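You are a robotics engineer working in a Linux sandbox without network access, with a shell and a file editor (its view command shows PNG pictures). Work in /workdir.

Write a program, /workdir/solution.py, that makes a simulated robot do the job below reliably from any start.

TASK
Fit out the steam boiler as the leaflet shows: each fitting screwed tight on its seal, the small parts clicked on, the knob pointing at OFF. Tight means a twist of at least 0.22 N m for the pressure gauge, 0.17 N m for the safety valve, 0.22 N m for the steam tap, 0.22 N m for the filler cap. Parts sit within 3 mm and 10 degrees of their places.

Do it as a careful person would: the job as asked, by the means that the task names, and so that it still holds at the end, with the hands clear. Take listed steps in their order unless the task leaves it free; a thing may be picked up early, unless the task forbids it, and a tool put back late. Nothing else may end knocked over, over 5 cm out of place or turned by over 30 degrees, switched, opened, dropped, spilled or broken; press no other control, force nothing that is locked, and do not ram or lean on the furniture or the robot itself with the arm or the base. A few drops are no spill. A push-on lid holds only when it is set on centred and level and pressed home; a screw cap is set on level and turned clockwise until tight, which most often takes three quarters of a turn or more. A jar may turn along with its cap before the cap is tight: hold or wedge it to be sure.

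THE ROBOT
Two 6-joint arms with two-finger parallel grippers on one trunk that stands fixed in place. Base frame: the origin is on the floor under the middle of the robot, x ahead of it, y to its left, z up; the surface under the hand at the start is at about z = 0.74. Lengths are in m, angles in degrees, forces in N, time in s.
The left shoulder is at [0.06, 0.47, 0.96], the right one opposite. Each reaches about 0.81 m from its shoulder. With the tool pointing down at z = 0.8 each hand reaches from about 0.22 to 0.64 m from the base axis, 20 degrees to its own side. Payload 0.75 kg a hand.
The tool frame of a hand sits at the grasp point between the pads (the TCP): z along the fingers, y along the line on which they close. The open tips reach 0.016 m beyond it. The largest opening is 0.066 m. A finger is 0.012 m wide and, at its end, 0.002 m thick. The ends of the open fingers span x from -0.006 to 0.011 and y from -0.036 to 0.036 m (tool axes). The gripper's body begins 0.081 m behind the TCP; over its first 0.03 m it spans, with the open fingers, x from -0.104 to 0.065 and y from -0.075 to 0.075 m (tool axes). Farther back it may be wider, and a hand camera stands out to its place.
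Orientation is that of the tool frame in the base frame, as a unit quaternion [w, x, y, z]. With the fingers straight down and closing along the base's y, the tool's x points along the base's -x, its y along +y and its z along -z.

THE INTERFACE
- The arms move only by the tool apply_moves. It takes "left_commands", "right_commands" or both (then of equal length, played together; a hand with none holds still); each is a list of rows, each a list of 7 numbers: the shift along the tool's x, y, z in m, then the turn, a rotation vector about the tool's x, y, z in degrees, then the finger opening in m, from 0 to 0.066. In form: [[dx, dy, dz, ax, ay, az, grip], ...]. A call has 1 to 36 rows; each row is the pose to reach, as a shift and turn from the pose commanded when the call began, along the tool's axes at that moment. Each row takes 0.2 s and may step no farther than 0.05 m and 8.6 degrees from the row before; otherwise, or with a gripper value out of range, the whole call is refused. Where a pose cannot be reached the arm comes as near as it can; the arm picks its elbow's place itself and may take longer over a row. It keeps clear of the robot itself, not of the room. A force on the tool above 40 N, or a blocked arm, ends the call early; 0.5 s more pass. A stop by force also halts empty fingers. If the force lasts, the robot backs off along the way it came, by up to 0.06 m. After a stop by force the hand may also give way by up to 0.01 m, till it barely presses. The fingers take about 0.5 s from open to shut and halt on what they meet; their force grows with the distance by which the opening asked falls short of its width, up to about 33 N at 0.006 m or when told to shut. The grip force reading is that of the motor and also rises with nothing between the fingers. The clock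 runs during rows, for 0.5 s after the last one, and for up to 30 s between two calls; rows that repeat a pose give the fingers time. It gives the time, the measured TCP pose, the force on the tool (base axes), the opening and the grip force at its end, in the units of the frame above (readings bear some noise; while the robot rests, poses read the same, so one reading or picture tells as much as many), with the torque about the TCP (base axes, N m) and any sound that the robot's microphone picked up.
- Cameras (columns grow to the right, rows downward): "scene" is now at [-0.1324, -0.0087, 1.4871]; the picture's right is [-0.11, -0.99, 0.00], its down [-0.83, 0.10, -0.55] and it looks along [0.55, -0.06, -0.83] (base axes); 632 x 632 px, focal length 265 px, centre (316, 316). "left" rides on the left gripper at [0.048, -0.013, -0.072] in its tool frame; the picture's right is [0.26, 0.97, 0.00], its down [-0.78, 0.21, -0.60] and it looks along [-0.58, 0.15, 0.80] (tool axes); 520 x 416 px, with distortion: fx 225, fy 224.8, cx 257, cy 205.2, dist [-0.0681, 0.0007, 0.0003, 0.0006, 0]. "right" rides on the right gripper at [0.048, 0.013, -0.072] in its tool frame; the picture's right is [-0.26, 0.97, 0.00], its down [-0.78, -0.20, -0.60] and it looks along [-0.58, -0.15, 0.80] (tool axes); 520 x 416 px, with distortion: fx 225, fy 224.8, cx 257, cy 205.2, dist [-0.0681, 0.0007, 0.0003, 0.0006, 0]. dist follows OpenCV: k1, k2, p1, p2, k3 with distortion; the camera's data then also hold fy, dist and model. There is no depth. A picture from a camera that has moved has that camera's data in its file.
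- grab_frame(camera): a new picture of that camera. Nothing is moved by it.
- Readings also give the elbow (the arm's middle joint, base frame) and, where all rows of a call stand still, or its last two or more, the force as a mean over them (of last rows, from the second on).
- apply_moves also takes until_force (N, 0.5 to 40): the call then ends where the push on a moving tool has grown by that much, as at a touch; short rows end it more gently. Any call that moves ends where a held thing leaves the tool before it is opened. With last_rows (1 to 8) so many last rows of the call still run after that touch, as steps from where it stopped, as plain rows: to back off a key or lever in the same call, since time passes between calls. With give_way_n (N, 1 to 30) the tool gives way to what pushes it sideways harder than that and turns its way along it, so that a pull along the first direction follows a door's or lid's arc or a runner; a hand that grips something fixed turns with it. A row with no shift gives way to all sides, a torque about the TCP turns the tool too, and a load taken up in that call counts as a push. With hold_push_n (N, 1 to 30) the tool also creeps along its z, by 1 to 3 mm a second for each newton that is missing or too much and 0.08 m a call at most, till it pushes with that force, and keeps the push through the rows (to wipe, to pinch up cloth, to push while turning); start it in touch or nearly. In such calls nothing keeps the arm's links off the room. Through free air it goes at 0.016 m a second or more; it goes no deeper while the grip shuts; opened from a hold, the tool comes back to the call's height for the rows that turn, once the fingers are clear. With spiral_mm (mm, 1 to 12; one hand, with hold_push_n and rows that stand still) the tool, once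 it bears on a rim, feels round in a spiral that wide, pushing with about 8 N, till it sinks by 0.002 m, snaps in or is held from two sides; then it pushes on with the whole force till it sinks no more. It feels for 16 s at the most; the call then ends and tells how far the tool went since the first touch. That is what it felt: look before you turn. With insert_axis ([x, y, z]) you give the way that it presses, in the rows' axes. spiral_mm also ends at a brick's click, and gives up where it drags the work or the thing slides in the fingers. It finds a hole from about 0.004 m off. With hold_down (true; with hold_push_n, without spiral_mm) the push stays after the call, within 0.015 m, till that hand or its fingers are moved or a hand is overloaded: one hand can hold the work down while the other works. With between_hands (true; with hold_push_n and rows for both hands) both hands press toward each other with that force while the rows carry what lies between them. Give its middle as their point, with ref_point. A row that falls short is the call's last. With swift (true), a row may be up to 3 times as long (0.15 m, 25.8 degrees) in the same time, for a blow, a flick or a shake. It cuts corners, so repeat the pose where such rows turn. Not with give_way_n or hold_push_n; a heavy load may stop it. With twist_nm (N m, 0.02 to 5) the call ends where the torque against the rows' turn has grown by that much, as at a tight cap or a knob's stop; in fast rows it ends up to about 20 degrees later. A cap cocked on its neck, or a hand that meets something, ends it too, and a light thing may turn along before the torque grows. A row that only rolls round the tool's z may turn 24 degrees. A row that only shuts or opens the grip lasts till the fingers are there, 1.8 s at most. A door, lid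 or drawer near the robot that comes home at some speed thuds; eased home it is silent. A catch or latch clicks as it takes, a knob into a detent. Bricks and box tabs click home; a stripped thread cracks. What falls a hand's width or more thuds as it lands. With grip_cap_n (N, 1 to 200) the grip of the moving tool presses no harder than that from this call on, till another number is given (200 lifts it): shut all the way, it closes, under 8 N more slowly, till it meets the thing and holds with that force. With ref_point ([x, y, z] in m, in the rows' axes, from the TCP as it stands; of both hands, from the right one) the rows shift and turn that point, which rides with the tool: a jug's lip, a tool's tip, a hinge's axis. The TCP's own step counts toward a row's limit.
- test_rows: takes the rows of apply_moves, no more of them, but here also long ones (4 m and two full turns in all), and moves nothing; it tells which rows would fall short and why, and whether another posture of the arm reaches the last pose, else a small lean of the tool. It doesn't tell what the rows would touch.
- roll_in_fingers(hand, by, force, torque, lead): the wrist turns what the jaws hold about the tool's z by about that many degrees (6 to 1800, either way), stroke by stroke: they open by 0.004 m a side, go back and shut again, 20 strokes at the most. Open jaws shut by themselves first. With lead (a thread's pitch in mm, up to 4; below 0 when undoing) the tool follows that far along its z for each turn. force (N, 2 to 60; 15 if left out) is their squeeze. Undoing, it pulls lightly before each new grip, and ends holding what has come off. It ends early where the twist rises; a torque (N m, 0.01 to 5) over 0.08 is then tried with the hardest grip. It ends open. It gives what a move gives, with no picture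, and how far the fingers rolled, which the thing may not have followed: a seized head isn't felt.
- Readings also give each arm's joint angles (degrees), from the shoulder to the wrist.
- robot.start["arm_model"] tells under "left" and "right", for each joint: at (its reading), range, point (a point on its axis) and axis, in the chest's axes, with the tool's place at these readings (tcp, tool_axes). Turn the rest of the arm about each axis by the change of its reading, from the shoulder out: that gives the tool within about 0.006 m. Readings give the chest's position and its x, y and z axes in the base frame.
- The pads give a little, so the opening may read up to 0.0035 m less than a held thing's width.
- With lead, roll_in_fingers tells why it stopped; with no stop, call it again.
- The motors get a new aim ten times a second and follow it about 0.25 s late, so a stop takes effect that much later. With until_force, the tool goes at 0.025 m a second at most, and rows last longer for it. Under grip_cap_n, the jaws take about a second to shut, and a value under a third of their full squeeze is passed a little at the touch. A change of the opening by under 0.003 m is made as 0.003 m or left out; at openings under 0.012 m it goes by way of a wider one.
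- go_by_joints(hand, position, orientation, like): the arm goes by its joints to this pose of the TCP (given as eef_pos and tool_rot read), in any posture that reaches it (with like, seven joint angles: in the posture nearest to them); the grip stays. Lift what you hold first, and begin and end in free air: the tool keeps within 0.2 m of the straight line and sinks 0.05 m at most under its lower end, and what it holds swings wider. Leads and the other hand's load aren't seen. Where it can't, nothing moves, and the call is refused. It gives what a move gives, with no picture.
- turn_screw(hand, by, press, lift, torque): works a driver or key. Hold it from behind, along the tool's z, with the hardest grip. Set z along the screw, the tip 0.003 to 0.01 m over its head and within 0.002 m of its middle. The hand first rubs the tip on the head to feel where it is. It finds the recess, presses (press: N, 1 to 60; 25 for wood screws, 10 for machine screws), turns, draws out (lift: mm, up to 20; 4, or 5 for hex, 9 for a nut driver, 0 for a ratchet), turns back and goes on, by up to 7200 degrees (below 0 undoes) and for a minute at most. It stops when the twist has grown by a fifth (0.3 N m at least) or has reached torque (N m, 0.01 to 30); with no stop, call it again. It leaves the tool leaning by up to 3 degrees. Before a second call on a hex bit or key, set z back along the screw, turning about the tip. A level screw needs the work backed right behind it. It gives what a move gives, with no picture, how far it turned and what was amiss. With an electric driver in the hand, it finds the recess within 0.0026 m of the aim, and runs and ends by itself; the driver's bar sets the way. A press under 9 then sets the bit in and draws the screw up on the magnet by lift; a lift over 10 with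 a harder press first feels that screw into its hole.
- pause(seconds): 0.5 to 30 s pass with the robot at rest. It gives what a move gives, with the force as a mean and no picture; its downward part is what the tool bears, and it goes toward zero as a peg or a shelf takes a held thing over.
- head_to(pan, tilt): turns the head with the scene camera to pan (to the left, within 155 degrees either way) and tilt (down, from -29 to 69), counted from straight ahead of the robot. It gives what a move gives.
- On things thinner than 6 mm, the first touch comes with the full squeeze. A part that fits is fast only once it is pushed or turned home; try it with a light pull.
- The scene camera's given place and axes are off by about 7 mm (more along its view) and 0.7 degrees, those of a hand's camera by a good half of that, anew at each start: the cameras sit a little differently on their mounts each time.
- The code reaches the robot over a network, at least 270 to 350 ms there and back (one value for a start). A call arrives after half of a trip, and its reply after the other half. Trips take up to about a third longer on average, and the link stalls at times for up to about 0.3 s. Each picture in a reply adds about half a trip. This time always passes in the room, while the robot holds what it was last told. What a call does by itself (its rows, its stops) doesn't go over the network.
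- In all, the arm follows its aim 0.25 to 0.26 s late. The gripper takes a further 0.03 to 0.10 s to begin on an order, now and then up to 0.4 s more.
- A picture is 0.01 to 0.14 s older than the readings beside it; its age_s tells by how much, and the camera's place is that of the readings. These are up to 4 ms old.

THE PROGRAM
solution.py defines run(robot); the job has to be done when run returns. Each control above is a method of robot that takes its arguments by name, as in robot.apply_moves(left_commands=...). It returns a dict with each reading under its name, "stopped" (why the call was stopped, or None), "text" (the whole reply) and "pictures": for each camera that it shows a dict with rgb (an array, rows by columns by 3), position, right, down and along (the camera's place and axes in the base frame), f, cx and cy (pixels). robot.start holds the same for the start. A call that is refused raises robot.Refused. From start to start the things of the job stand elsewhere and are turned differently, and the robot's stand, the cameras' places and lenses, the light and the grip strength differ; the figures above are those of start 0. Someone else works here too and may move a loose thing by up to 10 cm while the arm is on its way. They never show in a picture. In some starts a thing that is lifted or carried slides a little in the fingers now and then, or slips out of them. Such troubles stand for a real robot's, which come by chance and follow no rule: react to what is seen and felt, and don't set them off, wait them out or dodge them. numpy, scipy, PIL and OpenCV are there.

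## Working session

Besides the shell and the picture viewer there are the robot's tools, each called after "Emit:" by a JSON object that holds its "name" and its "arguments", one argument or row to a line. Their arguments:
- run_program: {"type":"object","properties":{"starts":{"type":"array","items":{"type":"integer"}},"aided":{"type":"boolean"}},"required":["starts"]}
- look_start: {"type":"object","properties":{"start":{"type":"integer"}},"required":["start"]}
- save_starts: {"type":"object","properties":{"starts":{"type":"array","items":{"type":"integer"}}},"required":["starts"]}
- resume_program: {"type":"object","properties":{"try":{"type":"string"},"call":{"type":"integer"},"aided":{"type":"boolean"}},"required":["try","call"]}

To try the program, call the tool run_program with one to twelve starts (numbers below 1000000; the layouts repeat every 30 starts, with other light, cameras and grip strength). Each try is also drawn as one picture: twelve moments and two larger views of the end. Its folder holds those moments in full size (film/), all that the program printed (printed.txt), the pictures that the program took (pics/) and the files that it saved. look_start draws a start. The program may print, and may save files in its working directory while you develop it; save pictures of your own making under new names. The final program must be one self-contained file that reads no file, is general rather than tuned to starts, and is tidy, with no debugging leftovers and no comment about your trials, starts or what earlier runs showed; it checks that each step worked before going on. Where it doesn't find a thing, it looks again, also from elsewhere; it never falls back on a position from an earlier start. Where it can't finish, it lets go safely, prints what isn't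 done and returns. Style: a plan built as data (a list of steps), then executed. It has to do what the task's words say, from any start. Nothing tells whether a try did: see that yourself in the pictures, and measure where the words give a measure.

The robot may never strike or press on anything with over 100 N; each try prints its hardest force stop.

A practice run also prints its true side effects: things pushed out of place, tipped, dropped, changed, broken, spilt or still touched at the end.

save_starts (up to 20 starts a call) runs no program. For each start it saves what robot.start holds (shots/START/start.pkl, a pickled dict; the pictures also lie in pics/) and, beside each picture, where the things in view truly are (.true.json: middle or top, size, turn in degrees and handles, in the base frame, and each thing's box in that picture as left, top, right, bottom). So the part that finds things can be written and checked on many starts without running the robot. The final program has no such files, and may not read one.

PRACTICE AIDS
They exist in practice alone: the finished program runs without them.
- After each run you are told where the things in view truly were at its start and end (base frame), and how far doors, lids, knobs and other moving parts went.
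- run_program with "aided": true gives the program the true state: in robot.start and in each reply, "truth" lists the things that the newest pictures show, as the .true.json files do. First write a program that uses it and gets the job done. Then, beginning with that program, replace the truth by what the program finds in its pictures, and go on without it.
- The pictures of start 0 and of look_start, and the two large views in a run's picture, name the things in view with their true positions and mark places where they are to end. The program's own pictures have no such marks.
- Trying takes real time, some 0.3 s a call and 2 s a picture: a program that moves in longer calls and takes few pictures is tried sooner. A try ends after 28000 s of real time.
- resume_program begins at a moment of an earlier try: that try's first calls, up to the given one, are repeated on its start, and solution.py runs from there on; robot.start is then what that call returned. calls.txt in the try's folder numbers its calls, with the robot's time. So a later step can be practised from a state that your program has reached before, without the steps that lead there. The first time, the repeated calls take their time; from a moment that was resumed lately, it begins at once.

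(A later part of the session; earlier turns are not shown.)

```bash
cd /workdir && cat src/k_mates.py src/l_plan.py dev/hlp.py dev/rec.py mk.sh
```

```text
# ---------------------------------------------------------------------------- fitting things on the boiler

PITCH = 2 * MM
TWIST = 0.3
PECKS = [(0, 0)] + [r * MM * rot('z', a)[:2, 0] for r in (0.9, 1.7) for a in (0, 120, 240, 60, 180, 300)]


class Fitter(Handler):
    """The ways in which a part goes on: each takes up the work wherever it stands."""

    def is_on(self, thing, step):
        T = inverse(self.boiler @ on_boiler(step.site, 0)) @ thing.T
        return norm(T[:2, 3]) < 2.5 * MM and angle_between(T[:3, 2], UP) < 15 and T[2, 3] < (step.rest + 3) * MM

    def insert(self, thing, step):
        """Slides a thing on till it rests, trying round about where it does not go on at once, and lets it go."""
        arm, rest = self.bring(thing, step.site, step.rest, step.spins)
        for off in PECKS:
            target = self.line_up(arm, step.site, shift(*off) @ rest, step.entry * MM)
            left = arm.sink(target, arm.in_hand[:3, 3])
            self.report_peck(arm, step, off, target)
            if left < (step.entry - step.rest) * MM - 0.003:
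                self.let_go(arm)
                thing.T = unspun(self.boiler @ above(rest, max(left, 0)), thing.T)
                return self.inspect(arm, thing, step.site)
            self.slide(arm, above(arm.tool, 0.022))
        raise Trouble(f'the {thing.name} does not go on')

    def perch(self, thing, step):
        """Lays a seal on the tip of its stud."""
        arm, rest = self.bring(thing, step.site, step.rest, step.spins)
        for _ in range(4):
            target = self.line_up(arm, step.site, rest, step.entry * MM)
            arm.home_in(target, arm.in_hand[:3, 3], tries=3)
            self.report_peck(arm, step, (0, 0), target)
            if norm(arm.error(target, arm.in_hand[:3, 3])[:2]) < 0.8 * MM:
                break
            self.slide(arm, above(arm.tool, 0.022))
        self.let_go(arm)
        return self.inspect(arm, thing, step.site)

    def press(self, thing, step, width):
        """Presses a thing home with the fingertips that far apart (mm); returns whether it clicked."""
        hold, seat = Hold(thing.height / MM, width, 0, most_lean=60), self.boiler @ on_boiler(step.site, step.seat)
        bulks = [bulk for bulk in self.bulks([thing]) if norm(bulk.T[:2, 3] - seat[:2, 3]) > 0.002]
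        grasp = self.best_grasp(hold, seat, bulks, 0)
        arm, rise = grasp.arm, thing.T[2, 3] - seat[2, 3]
        self.hover(arm, above(seat @ grasp.tool, rise - 0.015), hold.width)
        for height, across in ((0.01, 3 * MM), (0.0005, 0.8 * MM)):
            target = self.boiler_seen(self.look(arm), step.site) @ inverse(self.boiler) @ seat @ grasp.tool
            arm.home_in(above(target, rise + height), grasp.point, across)
        clicked = False
        for force in (6, 10, 14, 18, 22, 26, 29, 32, 34, 36):
            left = -arm.error(target, grasp.point)[2]
            went = arm.bear(above(target, left - 0.002), grasp.point, force)
            clicked = 'heard' in arm.reply['text']
            self.report_press(arm, thing, force, target, grasp.point)
            if clicked or not went or norm(arm.force) > 35 or left < -0.004:
                break
        arm.relax()
        self.slide(arm, above(arm.tool, HOVER))
        thing.T = above(thing.T, -rise)
        self.set_grip(arm, WIDE)
        return clicked, self.inspect(arm, thing, step.site)

    def best_stroke(self, thing):
        """The grasp from which the longest easy turn can be made, and that turn."""
        costs = self.taking_costs(thing, self.bulks([thing]))
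        costs[:, 1:] = np.inf
        worst, options = costs, []
        for steps in range(1, 21):
            worst = np.maximum(worst, np.roll(costs, steps, -1))
            options.append((worst.min() + 8 / steps, steps, worst.argmin()))
        cost, steps, index = min(options)
        if np.isinf(cost):
            raise Trouble(f'there is no room to turn the {thing.name}')
        return self.grasp_at(thing.holds, np.unravel_index(index, costs.shape)), 15 * steps

    def swing(self, arm, grasp, T, start, end, lead=0.0, **options):
        """Turns the hand clockwise round the axis of pose T; returns the angle that it got to."""
        angles = np.linspace(start, end, int(abs(end - start) / 2) + 2)
        drops = lead * (angles - start) / 360
        path = arm.joints_for(T @ shift(z=-drops) @ rot('z', -angles) @ grasp.tool)
        went = arm.follow(path[1:], **options)
        return went, angles[np.abs(path - arm.q).sum(1).argmin()]

    def tighten(self, thing, step):
        """Turns a thing stroke by stroke, till a fresh grip meets the full twist at once."""
        grasp, stroke = self.best_stroke(thing)
        arm, T = grasp.arm, unspun(self.boiler @ on_boiler(step.site, (thing.T[2, 3] - self.boiler[2, 3]) / MM), thing.T)
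        self.report_stroke(grasp, stroke)
        self.hover(arm, T @ grasp.tool, grasp.hold.opening(0.005))
        for height in (0.012, 0):
            seen = self.boiler_seen(self.look(arm), step.site) @ inverse(self.boiler)
            arm.home_in(above(seen @ T @ grasp.tool, height), grasp.point, 1.5 * MM)
        turned, stops = 0, 0
        while turned < 5 * 360 and stops < 6:
            self.set_grip(arm, 0)
            went, angle = self.swing(arm, grasp, seen @ T, 0, stroke, PITCH, pace=0.6, twist_nm=TWIST)
            twisted = not went and 'torque' in (arm.reply['stopped'] or '')
            self.report_turn(arm, thing, angle, went)
            if not went:
                arm.relax()
            self.set_grip(arm, grasp.hold.opening(0.004))
            turned, stops = turned + angle, stops + (not went)
            T = above(T, -min(PITCH * angle / 360, T[2, 3] - self.boiler[2, 3] - step.seat * MM))
            if twisted and angle < 12 and stops > 1:
                break
            self.swing(arm, grasp, seen @ T, angle, 0, pace=0.9)
        thing.T = T @ rot('z', -turned)
        self.slide(arm, above(arm.tool, HOVER))
        self.set_grip(arm, WIDE)
        return twisted and angle < 12, self.inspect(arm, thing, step.site)

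    def check_seated(self, thing, step, T, within=1.8 * MM):
        self.report_seat(thing, step, T)
        if abs(T[2, 3] - step.seat * MM) > within or not self.is_on(thing, step):
            raise Trouble(f'the {thing.name} is not down on its seat')

    def seat_seal(self, thing, step):
        if not self.is_on(thing, step):
            self.report_seat(thing, step, self.perch(thing, step))
        if not self.is_on(thing, step):
            raise Trouble(f'the {thing.name} lies askew')
        _, T = self.press(thing, step, 2 * thing.shape.corners[:, 0].max() / MM - 8.2)
        self.check_seated(thing, step, T)

    def drop_in(self, thing, step):
        self.check_seated(thing, step, self.insert(thing, step))

    def screw_on(self, thing, step):
        if not self.is_on(thing, step):
            self.report_seat(thing, step, self.insert(thing, step))
        tight, T = self.tighten(thing, step)
        if not tight:
            raise Trouble(f'the {thing.name} does not come tight')
        self.check_seated(thing, step, T)

    def click_on(self, thing, step):
        if not self.is_on(thing, step):
            self.report_seat(thing, step, self.insert(thing, step))
        clicked, T = self.press(thing, step, 0)
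        self.check_seated(thing, step, T, (3 if clicked else 1) * MM)


# ---------------------------------------------------------------------------- the job

# Heights are in mm over the boiler's top, for a part's lower end: where it enters its site, where it comes to
# rest by its own weight, and where it sits when it is home. Spins are the steps of AZIMUTHS that it may have.
Step = namedtuple('Step', 'action part site entry rest seat spins', defaults=[range(len(AZIMUTHS))])
PLAN = [
    Step(Fitter.seat_seal, 'black seal', 'WATER', 30.8, 30.0, 4.6),
    Step(Fitter.seat_seal, 'green seal', 'STEAM', 22.8, 22.0, 4.6),
    Step(Fitter.seat_seal, 'red seal', 'SAFETY', 22.8, 21.5, 4.6),
    Step(Fitter.seat_seal, 'blue seal', 'GAUGE', 22.8, 21.5, 4.6),
    Step(Fitter.drop_in, 'strainer', 'WATER', 30.8, 8.8, 8.8),
    Step(Fitter.screw_on, 'filler cap', 'WATER', 30.8, 14.6, 8.6),
    Step(Fitter.screw_on, 'safety valve', 'SAFETY', 22.8, 14.6, 8.6),
    Step(Fitter.screw_on, 'steam tap', 'STEAM', 22.8, 14.6, 8.6),
    Step(Fitter.screw_on, 'pressure gauge', 'GAUGE', 22.8, 14.6, 8.6),
    Step(Fitter.click_on, 'red handwheel', 'STEAM', 66.1, 57.0, 55.0),
    Step(Fitter.click_on, 'green lens', 'green post', 8.6, 2.5, 0.5),
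    Step(Fitter.click_on, 'red lens', 'red post', 8.6, 2.5, 0.5),
    Step(Fitter.click_on, 'blue stopper', 'OUTLET', 20.0, 6.0, 4.0),
    Step(Fitter.click_on, 'heat knob', 'knob pin', 11.8, 2.5, 0.5, [0]),
]
def fresh(robot,ck=None):
    W=Fitter(robot)
    if ck: load(W,ck)
    else: W.survey();save(W,'survey');print('missing',[n for n,t in W.things.items() if t.T is None])
    if ck and ck.startswith('013'): W.boiler_guess=above(W.boiler_guess,.001)
    return W
def held(W): return W.arms['left' if W.arms['left'].held else 'right']
def simple(W,names):
    for step in PLAN:
        if step.part in names:
            th=W.things[step.part];print('==',step.part,'t%.0f'%W.robot.time)
            try:
                if th.T is None: raise Trouble('not found')
                step.action(W,th,step);th.fitted=True;save(W,step.part.replace(' ','_'))
            except Trouble as e:
                print('TROUBLE',e,'c%d'%ncalls(),tr(W,step.part))
                for arm in W.arms.values():
                    if arm.held: arm.held.T=None;arm.held=None
                    if np.abs(arm.q-W.rest_posture(arm.side))[:3].max()>12: W.set_grip(arm,min(WIDE,arm.width+.008));arm.slide(above(arm.tool,.04))


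import pickle, time, traceback
np.set_printoptions(precision=2, suppress=True, linewidth=200)
LOG=[]
class Rec:
    def __init__(s,r): s._r=r;s.start=r.start;s.Refused=r.Refused;s.last=r.start;s.truth={};LOG.append(('start',{},s._strip(r.start)))
    def _strip(s,o):
        d={k:v for k,v in o.items() if k!='pictures'}
        t=o.get('truth') or []
        if isinstance(t,dict): t=t.get('things',[])
        for a in t: s.truth[a['name']]=a
        if 'time' in o: s.time=o['time']
        d['pictures']={c:{k:v for k,v in p.items() if k!='rgb'} for c,p in o.get('pictures',{}).items()};return d
    def __getattr__(s,n):
        def f(**k):
            o=getattr(s._r,n)(**k);LOG.append((n,k,s._strip(o)));s.last=o
            if o.get('stopped') and 'left the tool' not in o['stopped'] or 'out of reach' in o['text']: print('!!',ncalls(),(o.get('stopped') or str(extra(o)))[:90])
            return o
        return f
def extra(o): return [l for l in o['text'].split('\n') if not l.startswith(('left_','right_','chest','head pan','time','left joints allow','right joints allow'))]
def note(tag,**k): LOG.append(('note:'+tag,k,{}))
_command=Arm.command
def command(s,aims,*a,**k):
    b=(s.aim.copy(),s.read.copy());r=_command(s,aims,*a,**k);note('servo',h=s.side,aim0=b[0],read0=b[1],aims=np.array(aims),aim=s.aim.copy(),read=s.read.copy(),ok=r,held=s.held is not None,free=getattr(s,'free',True));return r
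Arm.command=command
def run(robot):
    try: main(Rec(robot))
    except Exception: print(traceback.format_exc()[-1500:])
    finally: pickle.dump(LOG,open('log.pkl','wb'))
TN=lambda n:n.replace('blue stopper','blue outlet stopper').replace(' lens',' lamp lens')
def ncalls(): return sum(1 for n,_,_ in LOG if not n.startswith('note') and n!='start')+Rec.base
Rec.base=0
def save(W,tag):
    d=dict(errors=W.errors,doubt=W.doubt,boiler_guess=W.boiler_guess,leaflet=W.leaflet,call=ncalls(),truth=W.robot.truth,
        things={n:(t.T,t.fitted) for n,t in W.things.items()},arms={s:(a.aim,a.in_step,a.lean,a.grip,a.held and (a.held.name,a.held.holds.index(a.hold)),a.in_hand) for s,a in W.arms.items()},
        first={s:(dict(rgb=v.rgb,f=v.focal[0],fy=v.focal[1],cx=v.middle[0],cy=v.middle[1],dist=v.distortion),v.past_fingers) for s,v in W.first_views.items()})
    pickle.dump(d,open('ck_%s.pkl'%tag,'wb'));print('ck',tag,d['call'])
def load(W,path):
    d=pickle.load(open('/workdir/runs/%s/ck_%s.pkl'%tuple(path.split(':')),'rb'));W.adopt(d['errors'],d['doubt']);W.boiler_guess,W.leaflet=d['boiler_guess'],d['leaflet'];Rec.base=d['call']
    if hasattr(W.robot,'truth'): W.robot.truth={**d['truth'],**W.robot.truth}
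    for n,(T,f) in d['things'].items(): W.things[n].T,W.things[n].fitted=T,f
    for s,a in W.arms.items(): a.aim,a.in_step,a.lean,a.grip,h,a.in_hand=d['arms'][s];a.held=h and W.things[h[0] if isinstance(h,tuple) else h];a.hold=h and a.held.holds[h[1] if isinstance(h,tuple) else 0]
    for s,(p,m) in d['first'].items(): W.first_views[s]=View(p);W.first_views[s].past_fingers=m
NREP=[0]
def _report(W,kind,th,T,views,outs,merit=0):
    v=views[-1];o=outs[-1];NREP[0]+=1
    note('fit',kind=kind,name=th and th.name,T=T,agree=agreement(outs),merit=merit,k=NREP[0],errors=W.errors,boiler=W.boiler,q=W.arms[v.side].q,side=v.side,in_hand=W.arms[v.side].in_hand)
    if th is None: s='%s'%(T[:6]*[1e3,1e3,1e3,1,1,1]).round(1)
    else:
        old=th.T if kind!='hand' else W.arms[v.side].tool@W.arms[v.side].in_hand
        g=gap(T@pose(th.middle),old@pose(th.middle));t=W.robot.truth.get(TN(th.name),{})
        s='%s d=%s tilt %.1f (%s)'%(th.name,(g*[1e3,1e3,1e3,1,1,1]).round(1),angle_between(T[:3,2],UP),t.get('tilt'))
    if VERBOSE: print(' #%d %s %.2f/%.2f %s'%(NREP[0],kind,agreement(outs),merit,s))
    if th is not None and o.count and VERBOSE:
        uv=v.project(o.points);a,b=uv.min(0),uv.max(0);m=(a+b)/2;k=150/(max((b-a).max(),30)*.8)
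        im=cv2.warpAffine(v.rgb[:,:,::-1].copy(),np.array([[k,0,150-k*m[0]],[0,k,150-k*m[1]]]),(300,300),flags=cv2.INTER_CUBIC)
        for p,g in zip(uv,o.weight*(np.abs(o.offset)<.8)): cv2.circle(im,tuple(((p-m)*k+150).round().astype(int)),1,(255,255,0) if g>.25 else (255,0,255),-1)
        im=np.ascontiguousarray(im[::-1,::-1]);cv2.putText(im,'%d %s %.2f'%(NREP[0],kind,agreement(outs)),(3,14),0,.5,(255,255,255),1);cv2.imwrite('fit%03d.jpg'%NREP[0],im)
VERBOSE=True
World.report=_report

def tr(W,n): t=W.robot.truth.get(TN(n),{});return '%s y%s t%s'%(t.get('centre'),t.get('yaw'),t.get('tilt'))
def sounds(arm): return [l[:50] for l in extra(arm.reply) if l.strip() and 'stops so far' not in l][:2] or ''
def _plan(W,th,cost,g,place,final): print(' plan %s c%d cost %.1f %s hold %d final %s tilts %.0f %.0f'%(th.name,ncalls(),cost,g.arm.side,th.holds.index(g.hold),final,angle_between((th.T@g.tool)[:3,2],-UP),angle_between((place@g.tool)[:3,2],-UP)))
def _peck(W,arm,step,off,target): print('  peck c%d'%ncalls(),(np.array(off)*1e3).round(1),'err',(-arm.error(target,arm.in_hand[:3,3])*[1e3,1e3,1e3,1,1,1]).round(1),'w %.1f'%(arm.width*1e3),tr(W,step.part),sounds(arm))
def _press(W,arm,th,f,target,p): print('  press',f,(-arm.error(target,p)[:3]*1e3).round(1),arm.force.round(0),tr(W,th.name),sounds(arm))
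def _stroke(W,g,stroke): print('  strokes c%d'%ncalls(),g.arm.side,stroke,'lean %.0f'%angle_between(g.tool[:3,2],-UP))
def _turn(W,arm,th,a,went): print('  turn %.0f'%a,'w %.1f z %.1f Tt %.2f'%(arm.width*1e3,arm.tool[2,3]*1e3,np.array(arm.reply[arm.side+'_ft_torque'])@arm.tool[:3,2]),arm.force.round(0),tr(W,th.name),sounds(arm))
def _seat(W,th,step,T): print('  seat c%d'%ncalls(),(T[:3,3]*1e3).round(1),'tilt %.1f head %.0f'%(angle_between(T[:3,2],UP),heading(T[:3,0])),tr(W,th.name))
World.report_plan,World.report_peck,World.report_press,World.report_stroke,World.report_turn,World.report_seat=_plan,_peck,_press,_stroke,_turn,_seat
#!/bin/bash
# usage: mk.sh experiment.py  -> builds solution.py from src + recorder + experiment
cd /workdir && cat src/[a-y]_*.py dev/rec.py dev/hlp.py dev/$1 > solution.py && python3 -c "import ast;ast.parse(open('solution.py').read())"
```

```bash
cd /workdir && cat src/j_hands.py src/i_grasps.py
```

```text
# ---------------------------------------------------------------------------- taking and setting down


def unspun(T, like):
    """T turned about its own axis to be as near as it can to another pose."""
    return T @ rot('z', heading(T[:3, :3].T @ like[:3, 0]))


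def on_boiler(site, height):
    """The pose, in the boiler's frame, of an upright thing on a site with its lower end that high (mm)."""
    return shift(*np.array([*SITES[site], height]) * MM)


class Handler(Planner):
    """Takes things, carries them and sets them down, looking before and after."""

    def set_grip(self, arm, width, force=200):
        arm.grip = width
        arm.command([arm.aim], wait=1, grip_cap_n=force)

    def slide(self, arm, T, pace=0.3):
        if not arm.slide(T, pace=pace):
            raise Trouble(f'the {arm.side} arm was stopped')

    def hover(self, arm, T, opening):
        """Brings an empty hand to just above a tool pose."""
        arm.grip = opening
        self.go(arm, arm.joints_for(above(T, HOVER)))

    def merit(self, thing, T, view, outlines):
        """How well a fit is borne out by edges and colours."""
        backdrop = Backdrop(view, self.bodies(view, [thing]))
        return agreement(outlines) + 0.3 * backdrop.overlap(thing.shape, (inverse(self.camera(view)) @ T)[None])[0]

    def confirm(self, thing, views):
        """Refits a resting thing to close views of it."""
        doubt = self.rest_doubt(thing, thing.T, 0.003, 4) * [1, 1, 1, 1.5, 1.5, 1, 1]
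        T, outlines = self.refine(thing, thing.T, views, doubt, reaches=(9, 7, 5, 3, 2, 2))
        merit = self.merit(thing, T, views[-1], outlines)
        self.report('confirm', thing, T, views, outlines, merit)
        if merit < LIKELY:
            raise Trouble(f'the {thing.name} is not where it was')
        thing.T = T

    def take(self, thing, grasp):
        arm, hold, planned, views = grasp.arm, grasp.hold, thing.T, []
        self.hover(arm, planned @ grasp.tool, hold.opening(0.007))
        for height in (0.016, 0.008):
            views.append(self.look(arm))
            self.confirm(thing, views)
            target = (unspun(thing.T, planned) if hold.any_spin else thing.T) @ grasp.tool
            self.slide(arm, above(target, height), 0.1)
        arm.home_in(target, grasp.point, 0.8 * MM)
        if hold.loose:
            self.set_grip(arm, hold.width + 0.004)
            self.set_grip(arm, hold.width - 0.6 * MM * (thing.misses % 4))
        else:
            self.set_grip(arm, 0, thing.squeeze)
            if abs(arm.width + 0.001 - hold.width) > 0.004:
                raise Trouble(f'the fingers missed the {thing.name}')
        in_hand = inverse(arm.tool) @ thing.T
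        off_centre = (in_hand[:3, 3] - inverse(grasp.tool)[:3, 3] + (in_hand - inverse(grasp.tool))[:3, 2] * hold.middle[2])[1]
        arm.held, arm.hold, arm.in_hand = thing, hold, shift(y=-off_centre) @ in_hand
        self.slide(arm, above(arm.tool, HOVER), 0.08 if hold.loose else 0.12)
        self.check_hand(arm, self.look(arm))

    def check_hand(self, arm, view):
        """Measures how the held thing sits between the fingers."""
        thing, back, guess, pivot = arm.held, inverse(arm.mount), arm.in_hand, arm.hold.middle
        doubt = np.array([2 * MM, 0.5 * MM, 2 * MM, 1.5, 5, 1.5, 4])
        target = (view, thing.shape, lambda x: back @ vary(guess, pivot, x), self.bodies(view, [thing]))
        x, _, outlines = fit([target], np.diag(doubt) ** 2, reaches=(9, 7, 5, 3, 2, 2))
        T = arm.tool @ vary(guess, pivot, x)
        self.report('hand', thing, T, [view], outlines, self.merit(thing, T, view, outlines))
        if agreement(outlines) < 0.12:
            raise Trouble(f'the {thing.name} is not seen in the hand')
        arm.in_hand = view.in_hand = vary(guess, pivot, x)

    def let_go(self, arm):
        thing = arm.held
        thing.T, arm.held = arm.tool @ arm.in_hand, None
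        self.set_grip(arm, arm.hold.opening(0.005), thing.squeeze)
        self.slide(arm, above(arm.tool, HOVER))

    def set_down(self, arm, place):
        """Sets the held thing on the table."""
        thing, drop = arm.held, max(-0.5 * MM, MM - arm.hold.low)
        self.go(arm, arm.joints_for(above(place @ inverse(arm.in_hand), HOVER)))
        self.check_hand(arm, self.look(arm))
        target = above(place @ inverse(arm.in_hand), drop)
        self.slide(arm, above(target, 0.008), 0.15)
        arm.home_in(target, apply(arm.in_hand, thing.middle), 3 * MM, tries=6)
        self.let_go(arm)
        thing.T = place
        self.confirm(thing, [self.look(arm)])

    def bring(self, thing, site, height, spins):
        """Gets a thing into a hand that can set it on a site; returns that arm and the thing's pose there."""
        for _ in range(5):
            bulks = self.bulks([thing])
            goals = self.by_spin(thing, self.boiler @ on_boiler(site, height), spins, bulks)
            cost, grasp, place, final = self.plan_transfer(thing, goals, bulks)
            self.report_plan(thing, cost, grasp, place, final)
            if np.isinf(cost):
                raise Trouble(f'no hand can bring the {thing.name} to its place')
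            self.take(thing, grasp)
            if final:
                return grasp.arm, inverse(self.boiler) @ place
            self.set_down(grasp.arm, place)
        raise Trouble(f'the {thing.name} does not come to lie well')

    def boiler_seen(self, view, site):
        """The boiler's pose as this one view shows it, which holds for small moves of that arm."""
        guess, back, centre = self.boiler, inverse(self.camera(view)), np.r_[SITES[site], 0] * MM
        doubt = np.array([1.5 * MM] * 3 + [0.5] * 3 + [0.01])
        target = (view, BOILER, lambda x: back @ vary(guess, centre, x), self.boiler_target(view)[3])
        x, _, outlines = fit([target], np.diag(doubt) ** 2, reaches=(5, 3, 2, 2))
        self.report('boiler', None, x, [view], outlines, 0)
        return vary(guess, centre, x)

    def line_up(self, arm, site, seat, entry):
        """Brings the held thing upright over a site, its lower end just above the entry; returns the tool pose
        at which it would sit on its seat, given in the boiler's frame."""
        clear = entry - seat[2, 3]
        self.go(arm, arm.joints_for(above(self.boiler @ seat @ inverse(arm.in_hand), clear + 0.03)))
        for height, across in ((0.012, 3 * MM), (0.002, 0.6 * MM)):
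            view = self.look(arm)
            self.check_hand(arm, view)
            seated = self.boiler_seen(view, site) @ seat @ inverse(arm.in_hand)
            arm.home_in(above(seated, clear + height), arm.in_hand[:3, 3], across)
        return seated

    def inspect(self, arm, thing, site):
        """Looks at a thing on its site; returns its pose from that site."""
        view = self.look(arm)
        boiler = self.boiler_seen(view, site)
        doubt = np.array([MM, MM, 2.5 * MM, 4, 4, 0.1, 8])
        T, outlines = self.refine(thing, boiler @ inverse(self.boiler) @ thing.T, [view], doubt, reaches=(9, 7, 5, 3, 2, 2))
        merit = self.merit(thing, T, view, outlines)
        self.report('inspect', thing, T, [view], outlines, merit)
        if merit < 0.25:
            raise Trouble(f'the {thing.name} is not seen on its site')
        thing.T = self.boiler @ inverse(boiler) @ T
        return inverse(boiler @ on_boiler(site, 0)) @ T


# ---------------------------------------------------------------------------- choosing how to take a thing

HOVER = 0.04
REGRASP_COST = 2.0
Grasp = namedtuple('Grasp', 'arm hold tool point')


def above(T, height):
    return pose(UP * height) @ T


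def awkwardness(arm, tools, width, bulks, lifts=(0, 0.015, HOVER)):
    """The cost of coming straight down to each tool pose; infinite where there is no reach or no room."""
    cost = (angle_between(tools[:, :3, 2], -UP) / 60) ** 2
    cost[cost > 1.4] = np.inf
    spare, room = np.full(len(tools), 99.0), np.full(len(tools), 1.0)
    q = arm.joints_for(tools)
    cost += ramp(q[:, 2], 70, 40) ** 2 + ramp(q[:, 4], 35, 15) ** 2
    for lift in lifts:
        open_ = np.isfinite(cost)
        spare[open_] = np.minimum(spare[open_], slack(arm.joints_for(above(tools[open_], lift))))
        cost[spare < 0] = np.inf
    for lift in lifts:
        open_ = np.isfinite(cost)
        if open_.any():
            room[open_] = np.minimum(room[open_], clearance(above(tools[open_], lift), hand_balls(width), bulks))
        cost[room < 1.5 * MM] = np.inf
    return cost + ramp(spare, 16, 0) ** 2 + 2 * ramp(room, 9 * MM, 0) ** 2


class Planner(Mover):
    """Chooses the arm, the grasp and any stop on the table by which a thing gets to its place."""

    def grasp_costs(self, holds, T, bulks, play=0.005, dropping=False):
        """The cost of each grasp on a thing at pose T, by arm, hold, lean and azimuth."""
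        costs = np.full((2, len(holds), len(LEANS), len(AZIMUTHS)), np.inf, np.float32)
        for i, arm in enumerate(self.arms.values()):
            for j, hold in enumerate(holds):
                tools = above(T, max(0, MM - hold.low) * dropping) @ hold.tools[hold.fits.any(1)]
                costs[i, j, hold.fits.any(1)] = awkwardness(arm, tools.reshape(-1, 4, 4), hold.opening(play),
                                                            bulks).reshape(tools.shape[:2]) + 0.3 * j
        return costs

    def grasp_at(self, holds, index):
        side, kind, lean, azimuth = index
        hold = holds[kind]
        return Grasp(self.arms[SIDES[side]], hold, hold.tools[lean, azimuth], hold.points[lean])

    def best_grasp(self, hold, T, bulks, play):
        costs = self.grasp_costs([hold], T, bulks, play)
        if np.isinf(costs.min()):
            raise Trouble('there is no room for a hand')
        return self.grasp_at([hold], np.unravel_index(costs.argmin(), costs.shape))

    def by_spin(self, thing, T, spins, bulks, dropping=False):
        """The poses that T gives at these steps of spin, and what each grasp costs there."""
        costs = self.grasp_costs(thing.holds, T, bulks, 0.004, dropping)
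        return [(T @ rot('z', AZIMUTHS[k]), np.roll(costs, -k, -1)) for k in spins]

    def free_spots(self, thing, bulks):
        """Free places on the table: one between the arms and one in front of each."""
        points = np.c_[GRID[8::3, ::3].reshape(-1, 2), np.full(GRID[8::3, ::3].size // 2, TABLE + 0.01)]
        inland = -TABLE_TOP.moved(self.boiler).distance(points) - 0.015
        room = np.min([inland] + [bulk.distance(points) for bulk in bulks], 0) - thing.shape.radius
        crowding = np.where(room > 0.006, 0.08 * ramp(room, 0.05, 0), np.inf)
        far = [norm(points - SHOULDER[side], axis=1) for side in SIDES]
        wishes = [np.maximum(*far)] + [norm(points[:, :2] - (0.42, 0.33 * SIGN[side]), axis=1) / 3 for side in SIDES]
        return [points[np.argmin(wish + crowding), :2] for wish in wishes]

    def stops(self, thing, bulks, dropping):
        """The poses in which the thing could be set down on its way, with the grasps' costs."""
        every, found = range(len(AZIMUTHS)), []
        for x, y in self.free_spots(thing, bulks):
            for tilt in thing.tilts:
                T = thing.resting(tilt, 0, 0, TABLE)
                if tilt == 0:
                    found += self.by_spin(thing, shift(x, y) @ T, every, bulks, dropping)
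                elif tilt < 160 and thing.period != 360:
                    for yaw in range(0, 360, 30):
                        found += self.by_spin(thing, shift(x, y) @ rot('z', yaw) @ T, every, bulks)
                elif tilt < 160 and abs(angle_between(thing.T[:3, 2], UP) - tilt) < 15:
                    T = T @ rot('z', heading(T[2, :2]) - heading(thing.T[2, :2]))
                    for yaw in range(0, 360, 30):
                        found += self.by_spin(thing, shift(x, y) @ rot('z', yaw) @ T, [0], bulks)
        return found

    def taking_costs(self, thing, bulks):
        fits = np.array([hold.fits for hold in thing.holds])
        return np.where(fits, self.grasp_costs(thing.holds, thing.T, bulks), np.inf)

    def plan_transfer(self, thing, goals, bulks):
        """The first carry of the cheapest way to one of the goals: its cost, the grasp, the pose to set the
        thing at, and whether that is a goal."""
        taking = self.taking_costs(thing, bulks)
        own = np.where([hold.fits for hold in thing.holds], 0, np.inf).astype(np.float32)
        places, onward = goals, 2 * np.array([cost for _, cost in goals]) + own
        if (taking + onward).min() > REGRASP_COST + 1:
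            stops = self.stops(thing, bulks, False)
            places, retaking = goals + stops, np.array([cost for _, cost in stops]) + own
            setting = np.array([cost for _, cost in self.stops(thing, bulks, True)]) + own \
                if thing.name in PEG_SEATS else retaking
            for _ in range(2):
                rest = (retaking + onward.min(0)).min((1, 2, 3, 4), keepdims=True)
                onward = np.vstack([onward[:len(goals)], setting + rest + REGRASP_COST])
        total = taking + onward
        place, *index = np.unravel_index(total.argmin(), total.shape)
        return total.min(), self.grasp_at(thing.holds, index), places[place][0], place < len(goals)
```

```bash
cd /workdir && cat src/c_space.py src/f_things.py src/h_moves.py
```

```text
# ---------------------------------------------------------------------------- free space

TABLE = 0.74


class Bulk:
    """A box or an upright cylinder in its own frame, for keeping clear of."""

    def __init__(self, T, half, round_=False):
        self.T, self.half, self.round = T, np.asarray(half, float), round_
        self.back, self.radius = inverse(T), norm(half)

    def moved(self, T):
        return Bulk(T @ self.T, self.half, self.round)

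    def distance(self, points):
        d = np.abs(points @ self.back[:3, :3].T + self.back[:3, 3])
        if self.round:
            d = np.stack([np.hypot(d[..., 0], d[..., 1]), d[..., 2]], -1)
        d -= self.half[-d.shape[-1]:]
        return norm(np.maximum(d, 0), axis=-1) + np.minimum(d.max(-1), 0)

    def surface(self):
        """Points spread over the outside."""
        heights = np.linspace(-1, 1, int(self.half[2] / 0.006) + 2)
        angles = np.radians(np.arange(0, 360, 30))
        ring = np.c_[np.cos(angles), np.sin(angles)] if self.round else \
            np.array([(1, 1), (1, -1), (-1, 1), (-1, -1)])
        return apply(self.T, np.array([[x, y, z] for z in heights for x, y in ring]) * self.half)


def post(radius, low, high, at=(0, 0)):
    """A cylinder from sizes in mm."""
    return Bulk(shift(at[0] * MM, at[1] * MM, (low + high) / 2 * MM),
                np.array([radius, radius, (high - low) / 2]) * MM, True)


def slab(x, y, z):
    """A box from its spans in mm."""
    spans = np.array([x, y, z]) * MM
    return Bulk(pose(spans.mean(1)), np.diff(spans)[:, 0] / 2)


def finger_section(z):
    """The spans of a finger at z along the tool: across it, and outward from the half opening (mm)."""
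    return [np.interp(z, [-55, 16], ends) for ends in ((-26.4, -0.65), (23.35, 9.17), (7.13, 0), (32.9, 1.93))]


def gripper_balls():
    """Balls (x, y, z, radius in mm) that cover one finger, and those that cover the rest of the hand."""
    finger = []
    for z in (16, 11, 5, -2, -10, -19, -29, -40, -52, -66):
        low, high, inner, outer = finger_section(z)
        high = 29 if z < -45 else high
        finger += [(x, y, z, (16 - z) * 0.04) for x in np.linspace(low, high, 3)
                   for y in ((inner, outer) if z > -15 else (inner, (inner + outer) / 2, outer))]
    body = [(x, y, -97, 19) for x in (-16, 16) for y in np.linspace(-62, 62, 7)]
    body += [(55, y, -88, 18) for y in (-14, 14)] + [(38, 0, -97, 16)]
    body += [(x, y, z, 23) for x, z in ((-100, -124), (-78, -130), (-50, -130)) for y in (-8, 8)]
    body += [(0, 0, z, 48) for z in (-145, -180, -215)]
    return np.array(finger) * MM, np.array(body) * MM


FINGER_BALLS, BODY_BALLS = gripper_balls()


def hand_balls(width):
    finger = FINGER_BALLS + [0, width / 2, 0, 0]
    return np.vstack([finger, finger * [1, -1, 1, 1], BODY_BALLS])


def clearance(tools, balls, bulks, enough=0.03):
    """For each tool pose, the least gap between the balls that ride on it and the table or a bulk."""
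    tools = tools.reshape(-1, 4, 4)
    points = apply(tools, balls[:, :3])
    points[..., 2] += 2.5 * MM * (balls[:, 2] > 0.004)  # fingertips may come right down on what is below them
    gaps = np.minimum((points[..., 2] - TABLE - balls[:, 3]).min(1), enough)
    coarse = apply(tools, np.array([(0, 0, -0.02), (0, 0, -0.13)]))
    reach = [np.max((norm(balls[:, :3] - (0, 0, z), axis=1) + balls[:, 3])[part], initial=0) + enough
             for z, part in ((-0.02, balls[:, 2] > -0.06), (-0.13, balls[:, 2] <= -0.06))]
    for bulk in bulks:
        near = (bulk.distance(coarse) < reach).any(1) & (gaps > -0.004)
        if near.any():
            gaps[near] = np.minimum(gaps[near], (bulk.distance(points[near]) - balls[:, 3]).min(1))
    return gaps


def joint_line(a, b):
    count = int(np.max(np.abs(b - a) * [1, 1, 0.8, 0.3, 0.35, 0.2]) / 1.5) + 2
    return np.linspace(a, b, count)


def route(arm, start, goal, balls, bulks, margin=0.025):
    """A joint path that keeps a margin, less only where it leaves its start and nears its goal."""
    ends = arm.tool_at(np.array([start, goal]))
    end_gaps = clearance(ends, balls, bulks)

    def line_is_free(a, b):
        T = arm.tool_at(joint_line(a, b))
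        wanted = [gap_ - 0.002 + 0.2 * norm(T[:, :3, 3] - end[:3, 3], axis=1) for gap_, end in zip(end_gaps, ends)]
        return np.all(clearance(T, balls, bulks) >= np.minimum(margin, np.minimum(*wanted)))

    def lifted(q, height):
        T = arm.tool_at(q)
        inward = unit((SHOULDER[arm.side] - T[:3, 3]) * [1, 1, 0])
        options = arm.joints_for(np.array([pose(UP * height + inward * d) @ T for d in np.arange(0, 0.16, 0.015)]))
        return next((option for option in options if slack(option) > -3), q)

    heights = (0, 0.04, 0.08, 0.13, 0.19, 0.26)
    leaving, nearing = ([q if h == 0 else lifted(q, h) for h in heights] for q in (start, goal))
    ways = [[start, leaving[i], nearing[j], goal] for i in range(6) for j in range(6)]
    ways.sort(key=lambda way: sum(len(joint_line(a, b)) for a, b in zip(way, way[1:])))
    rng = np.random.default_rng(0)
    for _ in range(40):
        via = (start + goal) / 2 + rng.normal(size=6) * [20, 12, 15, 20, 15, 20] + [0, -25, 10, 0, 0, 0]
        ways.append([start, leaving[rng.integers(4)], np.clip(via, LOWEST, HIGHEST), nearing[rng.integers(4)], goal])
    checked = {}
    for way in ways:
        for a, b in zip(way, way[1:]):
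            key = a.tobytes() + b.tobytes()
            if key not in checked:
                checked[key] = line_is_free(a, b)
            if not checked[key]:
                break
        else:
            return np.vstack([start] + [joint_line(a, b)[1:] for a, b in zip(way, way[1:])])
    return None


# ---------------------------------------------------------------------------- the things of the job
# Sizes are in mm. A part's frame lies at its lower end, z along its axis; the boiler's on its top face.

BOILER_HEIGHT = 0.100
STUDS = {'GAUGE': (100, 13.6, 4.8, 2.2), 'SAFETY': (0, 15.15, 6.45, 3.75), 'STEAM': (-100, 16.85, 8.2, 5.4)}
SITES = {'WATER': (-36, 100), 'OUTLET': (-36, -105), 'red post': (-10, 30), 'green post': (-56, 30),
         'knob pin': (-39, -35), **{name: (56, stud[0]) for name, stud in STUDS.items()}}


def boiler_marks():
    solids = []
    for y, hexagon, radius, bore in STUDS.values():
        solids += [drum(BRASS, hexagon, 0, 4.6, at=(56, y), sides=6), drum(BRASS, radius, 4.6, 22.8, 0.65, at=(56, y)),
                   drum(HOLE, bore, 22.8, 22.85, at=(56, y), sides=14)]
    for site, colour, disc, radius in (('red post', RED, 11.9, 4.7), ('green post', GREEN, 13.4, 6.3)):
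        solids += [drum(colour, disc, 0, 0.3, at=SITES[site]), drum(WHITE, radius, 0.3, 8.6, 0.65, at=SITES[site])]
    water, outlet = {'at': SITES['WATER'], 'sides': 32}, {'at': SITES['OUTLET']}
    return solids + [drum(BRASS, 25.9, 0, 4.6, **water), drum(BRASS, 19.25, 4.6, 30.8, 0.65, **water),
                     drum(BLACK, 14.15, 30.8, 30.85, **water), drum(STEEL, 2.85, 0, 11.8, 0.65, at=SITES['knob pin']),
                     drum(STEEL, 10.9, 0, 20, **outlet), drum(HOLE, 5.05, 20, 20.05, **outlet)]


BOILER_BOX = loft(GREY, ((-88, 98), (-145.6, 145.6), -86), ((-88, 98), (-145.6, 145.6), -3.4),
                  ((-84.6, 94.6), (-142.2, 142.2), 0))
BOILER_MARKS = Shape(*boiler_marks())
BOILER = Shape(BOILER_BOX, *BOILER_MARKS.solids)
BOILER_FOOT = Shape(block(BLACK, (-91, 101), (-149, 149), (-100, -74)), block(GREY, (-7, 17), (-172, 172), (-100, -94)))
BOILER_BULKS = [slab((-90, 100), (-148, 148), (-100, 0)), slab((-7, 17), (-172, 172), (-100, -93)),
                post(26, 0, 4.6, SITES['WATER']), post(19.3, 0, 31, SITES['WATER']), post(11, 0, 20, SITES['OUTLET']),
                post(4.7, 0, 8.6, SITES['red post']), post(6.3, 0, 8.6, SITES['green post']),
                post(2.9, 0, 12, SITES['knob pin'])]
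for y_, hexagon_, radius_, _ in STUDS.values():
    BOILER_BULKS += [post(hexagon_, 0, 4.6, (56, y_)), post(radius_, 0, 23, (56, y_))]

LEAFLET = Shape(block(WHITE, (0, 3), (-210, 210), (0, 306)).moved(rot('y', 30)))
LEAFLET_BULK = slab((-4, 40), (-220, 220), (0, 315)).moved(rot('y', 30))
TABLE_TOP = slab((-212, 400), (-650, 650), (-200, 100))
OFF_TABLE = Shape(block(GREY, (-3000, -212), (-3000, 3000), (-110, -100)),
                  *(block(GREY, (-212, 3000), (650 * s, 3000 * s), (-110, -100)) for s in (1, -1)))
ROOM_BULKS = [slab((-300, 190), (-900, 900), (700, 850))] + [post(100, 740, 1020, (60, y)) for y in (-470, 470)]

FINGER = [Shape(loft(BLACK, ((-26.4, 23.35), (7.13 * s, 32.9 * s), -55), ((-0.65, 9.17), (0, 1.93 * s), 16)))
          for s in (1, -1)]
KNUCKLE = [Shape(drum(BLACK, 13, 7.5 * s, 31 * s, sides=16, frame=shift(0.0166, 0, -0.0511) @ rot('x', -90)),
                 block(BLACK, (-25, 28), (7.5 * s, 32 * s), (-85, -55))) for s in (1, -1)]


AZIMUTHS = np.arange(0, 360, 15)
LEANS = np.arange(-135, 136, 7.5)
HALF_TIP = 4.9


class Hold:
    """A way to put the fingertips on a thing: how low on its axis they come, how wide it is between them, how
    far past the axis they reach, the step between the azimuths at which they fit, and how far beside the axis
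    they meet. With no depth, their lowest corners stand on the thing. A loose hold wedges it with no squeeze."""

    def __init__(self, low, width, depth=5.5, step=15, aside=0, most_lean=135, loose=False):
        self.low, self.width, self.loose = low * MM, width * MM, loose
        self.middle = np.array([0, 0, max(low + 4, 2)]) * MM
        sine, cosine = np.sin(np.radians(LEANS)), np.cos(np.radians(LEANS))
        dip = depth * np.abs(cosine) + HALF_TIP * np.abs(sine) * (depth > 0)
        self.points = TIP + np.c_[HALF_TIP * np.sign(LEANS) * (depth == 0), 0 * sine, 0 * sine - depth] * MM
        self.tools = shift(z=(low + dip[:, None]) * MM) @ rot('z', AZIMUTHS) @ shift(y=aside * MM) \
            @ (rot('y', 180 - LEANS) @ shift(*-self.points.T))[:, None]
        self.fits = (np.abs(LEANS[:, None]) <= most_lean) & (AZIMUTHS % step == 0)
        self.any_spin = step == 15

    def opening(self, play):
        return min(WIDE, self.width + 2 * play)


class Thing:
    """Something on the table: how it looks, the room it takes, and how a hand may take it."""

    def __init__(self, name, colour, solids, bulks, tilts=(0,), period=0, holds=(), squeeze=22):
        self.name, self.colour, self.shape, self.bulks, self.holds = name, colour, Shape(*solids), bulks, holds
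        self.tilts = tilts            # of its axis, in the poses in which it can rest; the usual one first
        self.period = period          # its look repeats after this turn about its axis; 0 if it is round
        self.squeeze = squeeze        # N, with which it is carried
        self.whole = self.shape       # what it looks like with all that it carries at the start
        self.middle = UP * self.shape.skin[0][self.shape.skin[2] == colour, 2].mean()
        self.height = self.shape.corners[:, 2].max()
        self.T, self.fitted, self.misses = None, False, 0
        if name not in PEG_SEATS:
            for hold in holds:
                gaps = clearance(shift(z=2) @ hold.tools, hand_balls(hold.opening(0.002)),
                                 [bulk.moved(shift(z=2)) for bulk in bulks])
                hold.fits &= gaps.reshape(hold.fits.shape) > 0

    @property
    def centre(self):
        return apply(self.T, self.middle)

    def resting(self, tilt, x, y, floor):
        """Its pose when it rests at that tilt with its middle over x, y."""
        T = rot('y', tilt) @ pose(-self.middle)
        return shift(x, y, floor - apply(T, self.shape.corners)[:, 2].min()) @ T


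def seal(name, colour, inner, outer, cradle=None):
    """A firm ring is pinched from outside. A soft one is cradled off its peg, and else taken by its wall."""
    chord = np.sqrt(inner ** 2 - HALF_TIP ** 2)
    holds = [Hold(-5, 2 * outer, 7, most_lean=60), Hold(0.6, 2 * outer, most_lean=55)] if cradle is None else \
        [Hold(-10.5, cradle, 12, most_lean=30, loose=True),
         Hold(0.6, outer - chord, aside=(outer + chord) / 2, most_lean=55)]
    return Thing(name, colour, ring(colour, inner, outer, 4), [post(outer, 0, 4)], holds=holds, squeeze=20)


def lens(name, colour, radius):
    return Thing(name, colour, [drum(colour, radius, 0, 17, 0.8)], [post(radius, 0, 17)], (0, 90, 180),
                 holds=[Hold(6, 2 * radius)])


SEAL_PEGS = {'black seal': ((-35, -35), 18.2), 'green seal': ((35, -35), 7.7), 'blue seal': ((35, 40), 4.0),
             'red seal': ((-35, 40), 5.7)}
PEG_SEATS = {name: shift(x * MM, y * MM, 0.022) for name, ((x, y), _) in SEAL_PEGS.items()}
FITTING_PEGS = [((40, 38), 18), ((-39, 39), 7.5), ((-39, -45), 4.5), ((40, -45), 6)]
SPOUT = shift(z=0.03) @ rot('y', 90)


def make_things():
    """Everything that lies about, in the order in which it is best looked for."""
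    board = block(WOOD, (-80, 80), (-80, 80), (0, 10))
    pegs = [solid for at, radius in SEAL_PEGS.values()
            for solid in (drum(WOOD, radius + 3.7, 10, 22, at=at), drum(WOOD, radius, 22, 27.6, at=at))]
    lobes = [drum(RED, 6.4, 0, 16, at=rot('z', a)[:2, 0] * 13.6, sides=14) for a in range(0, 360, 60)]
    things = [
        Thing('seal board', WOOD, [board] + pegs, [slab((-80, 80), (-80, 80), (0, 10))]
              + [bulk for at, radius in SEAL_PEGS.values()
                 for bulk in (post(radius + 3.7, 10, 22, at), post(radius, 22, 27.6, at))], period=360),
        Thing('fitting board', WOOD, [board] + [drum(VAGUE, radius, 10, 20, at=at) for at, radius in FITTING_PEGS],
              [slab((-80, 80), (-80, 80), (0, 10))] + [post(radius, 10, 20, at) for at, radius in FITTING_PEGS],
              period=360),
        Thing('stopper stand', WOOD, [drum(WOOD, 22, 0, 20), drum(HOLE, 5, 20, 20.05)], [post(22, 0, 20)]),
        seal('black seal', BLACK, 19.8, 25.8, 49.3), seal('green seal', GREEN, 9.05, 15.05, 27.3),
        seal('red seal', RED, 7.25, 13.35), seal('blue seal', BLUE, 5.55, 11.75),
        Thing('filler cap', BLACK, [drum(BLACK, 24.6, 0, 46, 0.8, sides=32)], [post(25, 0, 46)], (0, 90, 180),
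              holds=[Hold(30, 49.6, 7)]),
        Thing('pressure gauge', WHITE,
              [drum(BRASS, 11.5, 0, 22, sides=6, phase=30), drum(BRASS, 8.5, 22, 27.5),
               drum(VAGUE, 24.75, 27.5, 45, 1.6, sides=32), drum(WHITE, 22.4, 45, 45.05, sides=32)],
              [post(11.5, 0, 27.5), post(24.8, 27.5, 45)], (0, 65, 180), 60, [Hold(31, 49.5)]),
        Thing('strainer', STEEL,
              [drum(STEEL, 12.5, 0, 22), drum(STEEL, 18, 22, 24, sides=32), block(STEEL, (-7, 7), (-2.5, 2.5), (24, 38))],
              [post(12.5, 0, 22), post(18, 22, 24), slab((-7, 7), (-2.5, 2.5), (24, 38))], (0, 80), 180,
              [Hold(27.5, 5, 4.5, 180)]),
        Thing('red handwheel', RED, [drum(RED, 20, 0, 16, sides=6)] + lobes, [post(19, 0, 16)], (0, 90, 180), 60,
              [Hold(4, 35.2, step=60)]),
        Thing('safety valve', BRASS,
              [drum(BRASS, 13, 0, 18, sides=6, phase=30), drum(BRASS, 10.45, 18, 30.1),
               lathe(BRASS, [(12.5, 30.1), (12.5, 53.8), (6.3, 57)]), drum(RED, 3, 57, 62, sides=14),
               drum(RED, 6.55, 62, 66), drum(HOLE, 6.8, -0.05, 0)],
              [post(12.7, 0, 54), post(6.6, 54, 66)], (89, 0), 60, [Hold(40, 25), Hold(31, 25)]),
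        Thing('steam tap', BRASS,
              [drum(BRASS, 14.75, 0, 18, sides=6, phase=30), drum(BRASS, 12.15, 18, 45.9, 0.65),
               drum(STEEL, 2.8, 45.9, 57.5, 0.7, sides=14), drum(HOLE, 8.4, -0.05, 0),
               lathe(BRASS, [(5.1, 10), (5.2, 20), (4, 25.8)], sides=14, frame=SPOUT)],
              [post(14.5, 0, 18), post(12.2, 18, 46), post(3, 46, 58), post(5.5, 0, 26).moved(SPOUT)], (95, 0), 360,
              [Hold(37.5, 24.3)]),
        Thing('heat knob', BLACK,
              [drum(BLACK, 16.4, 0, 20, 0.9), block(WHITE, (0.8, 15.1), (-2.15, 2.15), (20, 20.1))],
              [post(16.4, 0, 20)], (0, 90, 180), 360, [Hold(7, 32.8)]),
        Thing('blue stopper', BLUE, [lathe(STEEL, [(3.2, 0), (4.2, 1), (4.2, 16.2)]), drum(BLUE, 10, 16.2, 36, 0.7)],
              [post(4.2, 0, 16), post(10, 16, 36)], (91, 180), holds=[Hold(23, 20)]),
        lens('green lens', GREEN, 10), lens('red lens', RED, 8.5)]
    things = {thing.name: thing for thing in things}
    things['seal board'].whole = Shape(board, *pegs, *(solid.moved(seat) for name, seat in PEG_SEATS.items()
                                                       for solid in things[name].shape.solids))
    return things


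# ---------------------------------------------------------------------------- getting about and looking round

UNKNOWN_CLUTTER = slab((230, 900), (-700, 700), (740, 815))
SURVEY_POINTS = GRID[::7, ::7].reshape(-1, 2)


class Mover(World):
    """Moves one arm at a time, while the other waits aside."""

    def rest_posture(self, side):
        return solve(side, from_above(side, [0.30, 0.42 * SIGN[side], 1.06]))

    def balls(self, arm):
        balls = hand_balls(max(arm.grip, arm.width))
        if arm.held is None:
            return balls
        points = np.vstack([bulk.moved(arm.in_hand).surface() for bulk in arm.held.bulks])
        return np.vstack([balls, np.c_[points, np.full(len(points), 0.002)]])

    def go(self, arm, q, bulks=None):
        """Takes an arm to these joint angles by a free way."""
        for other in self.arms.values():
            if other is not arm and np.abs(other.q - self.rest_posture(other.side))[:3].max() > 12:
                self.travel(other, self.rest_posture(other.side), bulks)
        self.travel(arm, q, bulks)

    def travel(self, arm, q, bulks):
        bulks = self.bulks() if bulks is None else bulks
        if not arm.in_step:
            arm.jump(arm.q)
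        for margin in (0.028, 0.015, 0.006):
            path = route(arm, arm.q, q, self.balls(arm), bulks, margin)
            if path is not None:
                break
        else:
            raise Trouble(f'no free way for the {arm.side} arm')
        if not arm.follow(path[1:], pace=0.9 if margin > 0.02 and not (arm.held and arm.hold.loose) else 0.5):
            raise Trouble(f'the {arm.side} arm was stopped on its way')

    def sweep(self, arm, points, worth, views, distance, most, bulks):
        """Takes pictures of those points that the views so far show least, while that pays."""
        for _ in range(most):
            wanted = worth * 0.3 ** self.coverage(views, points, distance)
            gain, q = self.vantage(arm, points, wanted, distance, bulks)
            if gain < 0.02 * worth.sum():
                return
            self.go(arm, q, bulks)
            views.append(self.look(arm))
            self.calibrate_on_boiler(views[-1])

    def survey(self):
        """Calibrates both arms on the boiler and finds what lies on the table."""
        views = [self.view_of(arm, self.robot.start['pictures'][side]) for side, arm in self.arms.items()]
        for view in views:
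            self.calibrate_mount(view)
        for side, arm in self.arms.items():
            arm.jump(self.rest_posture(side))
        if not self.find_fixtures(self.robot.grab_frame(camera='scene')['pictures']['scene']):
            raise Trouble('the boiler is not in sight')
        for view in views:
            self.calibrate_on_boiler(view, searching=True)
        table = np.c_[SURVEY_POINTS, self.floor(SURVEY_POINTS) + 0.015]
        for side, arm in self.arms.items():
            own = [view for view in views if view.side == side and view.shows_boiler]
            for distance in (0.3, 0.24, 0.22, 0.2, 0.2, 0.24, 0.24):
                if len(own) < 5:
                    marks, bulks = apply(self.boiler, BOILER_MARKS.centres), self.bulks() + [UNKNOWN_CLUTTER]
                    self.go(arm, self.vantage(arm, marks + 0.005 * UP, np.ones(len(marks)), distance, bulks, own)[1], bulks)
                    views.append(self.look(arm))
                    own += [views[-1]] * self.calibrate_on_boiler(views[-1], searching=len(own) < 4)
            if len(own) < 4:
                raise Trouble(f'the {side} camera cannot make out the boiler')
            worth = ramp(table[:, 1] * SIGN[side], -0.08, 0.02) * (norm(table - SHOULDER[side], axis=1) < 0.8) \
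                * (table[:, 2] < 0.8) * (LEAFLET_BULK.moved(self.leaflet).distance(table) > 0.02)
            self.sweep(arm, table, worth * ramp(np.abs(table[:, 1]), 0.7, 0.55), views, 0.3, 7, bulks)
        self.calibrate_afresh(views)
        self.identify(views)
```

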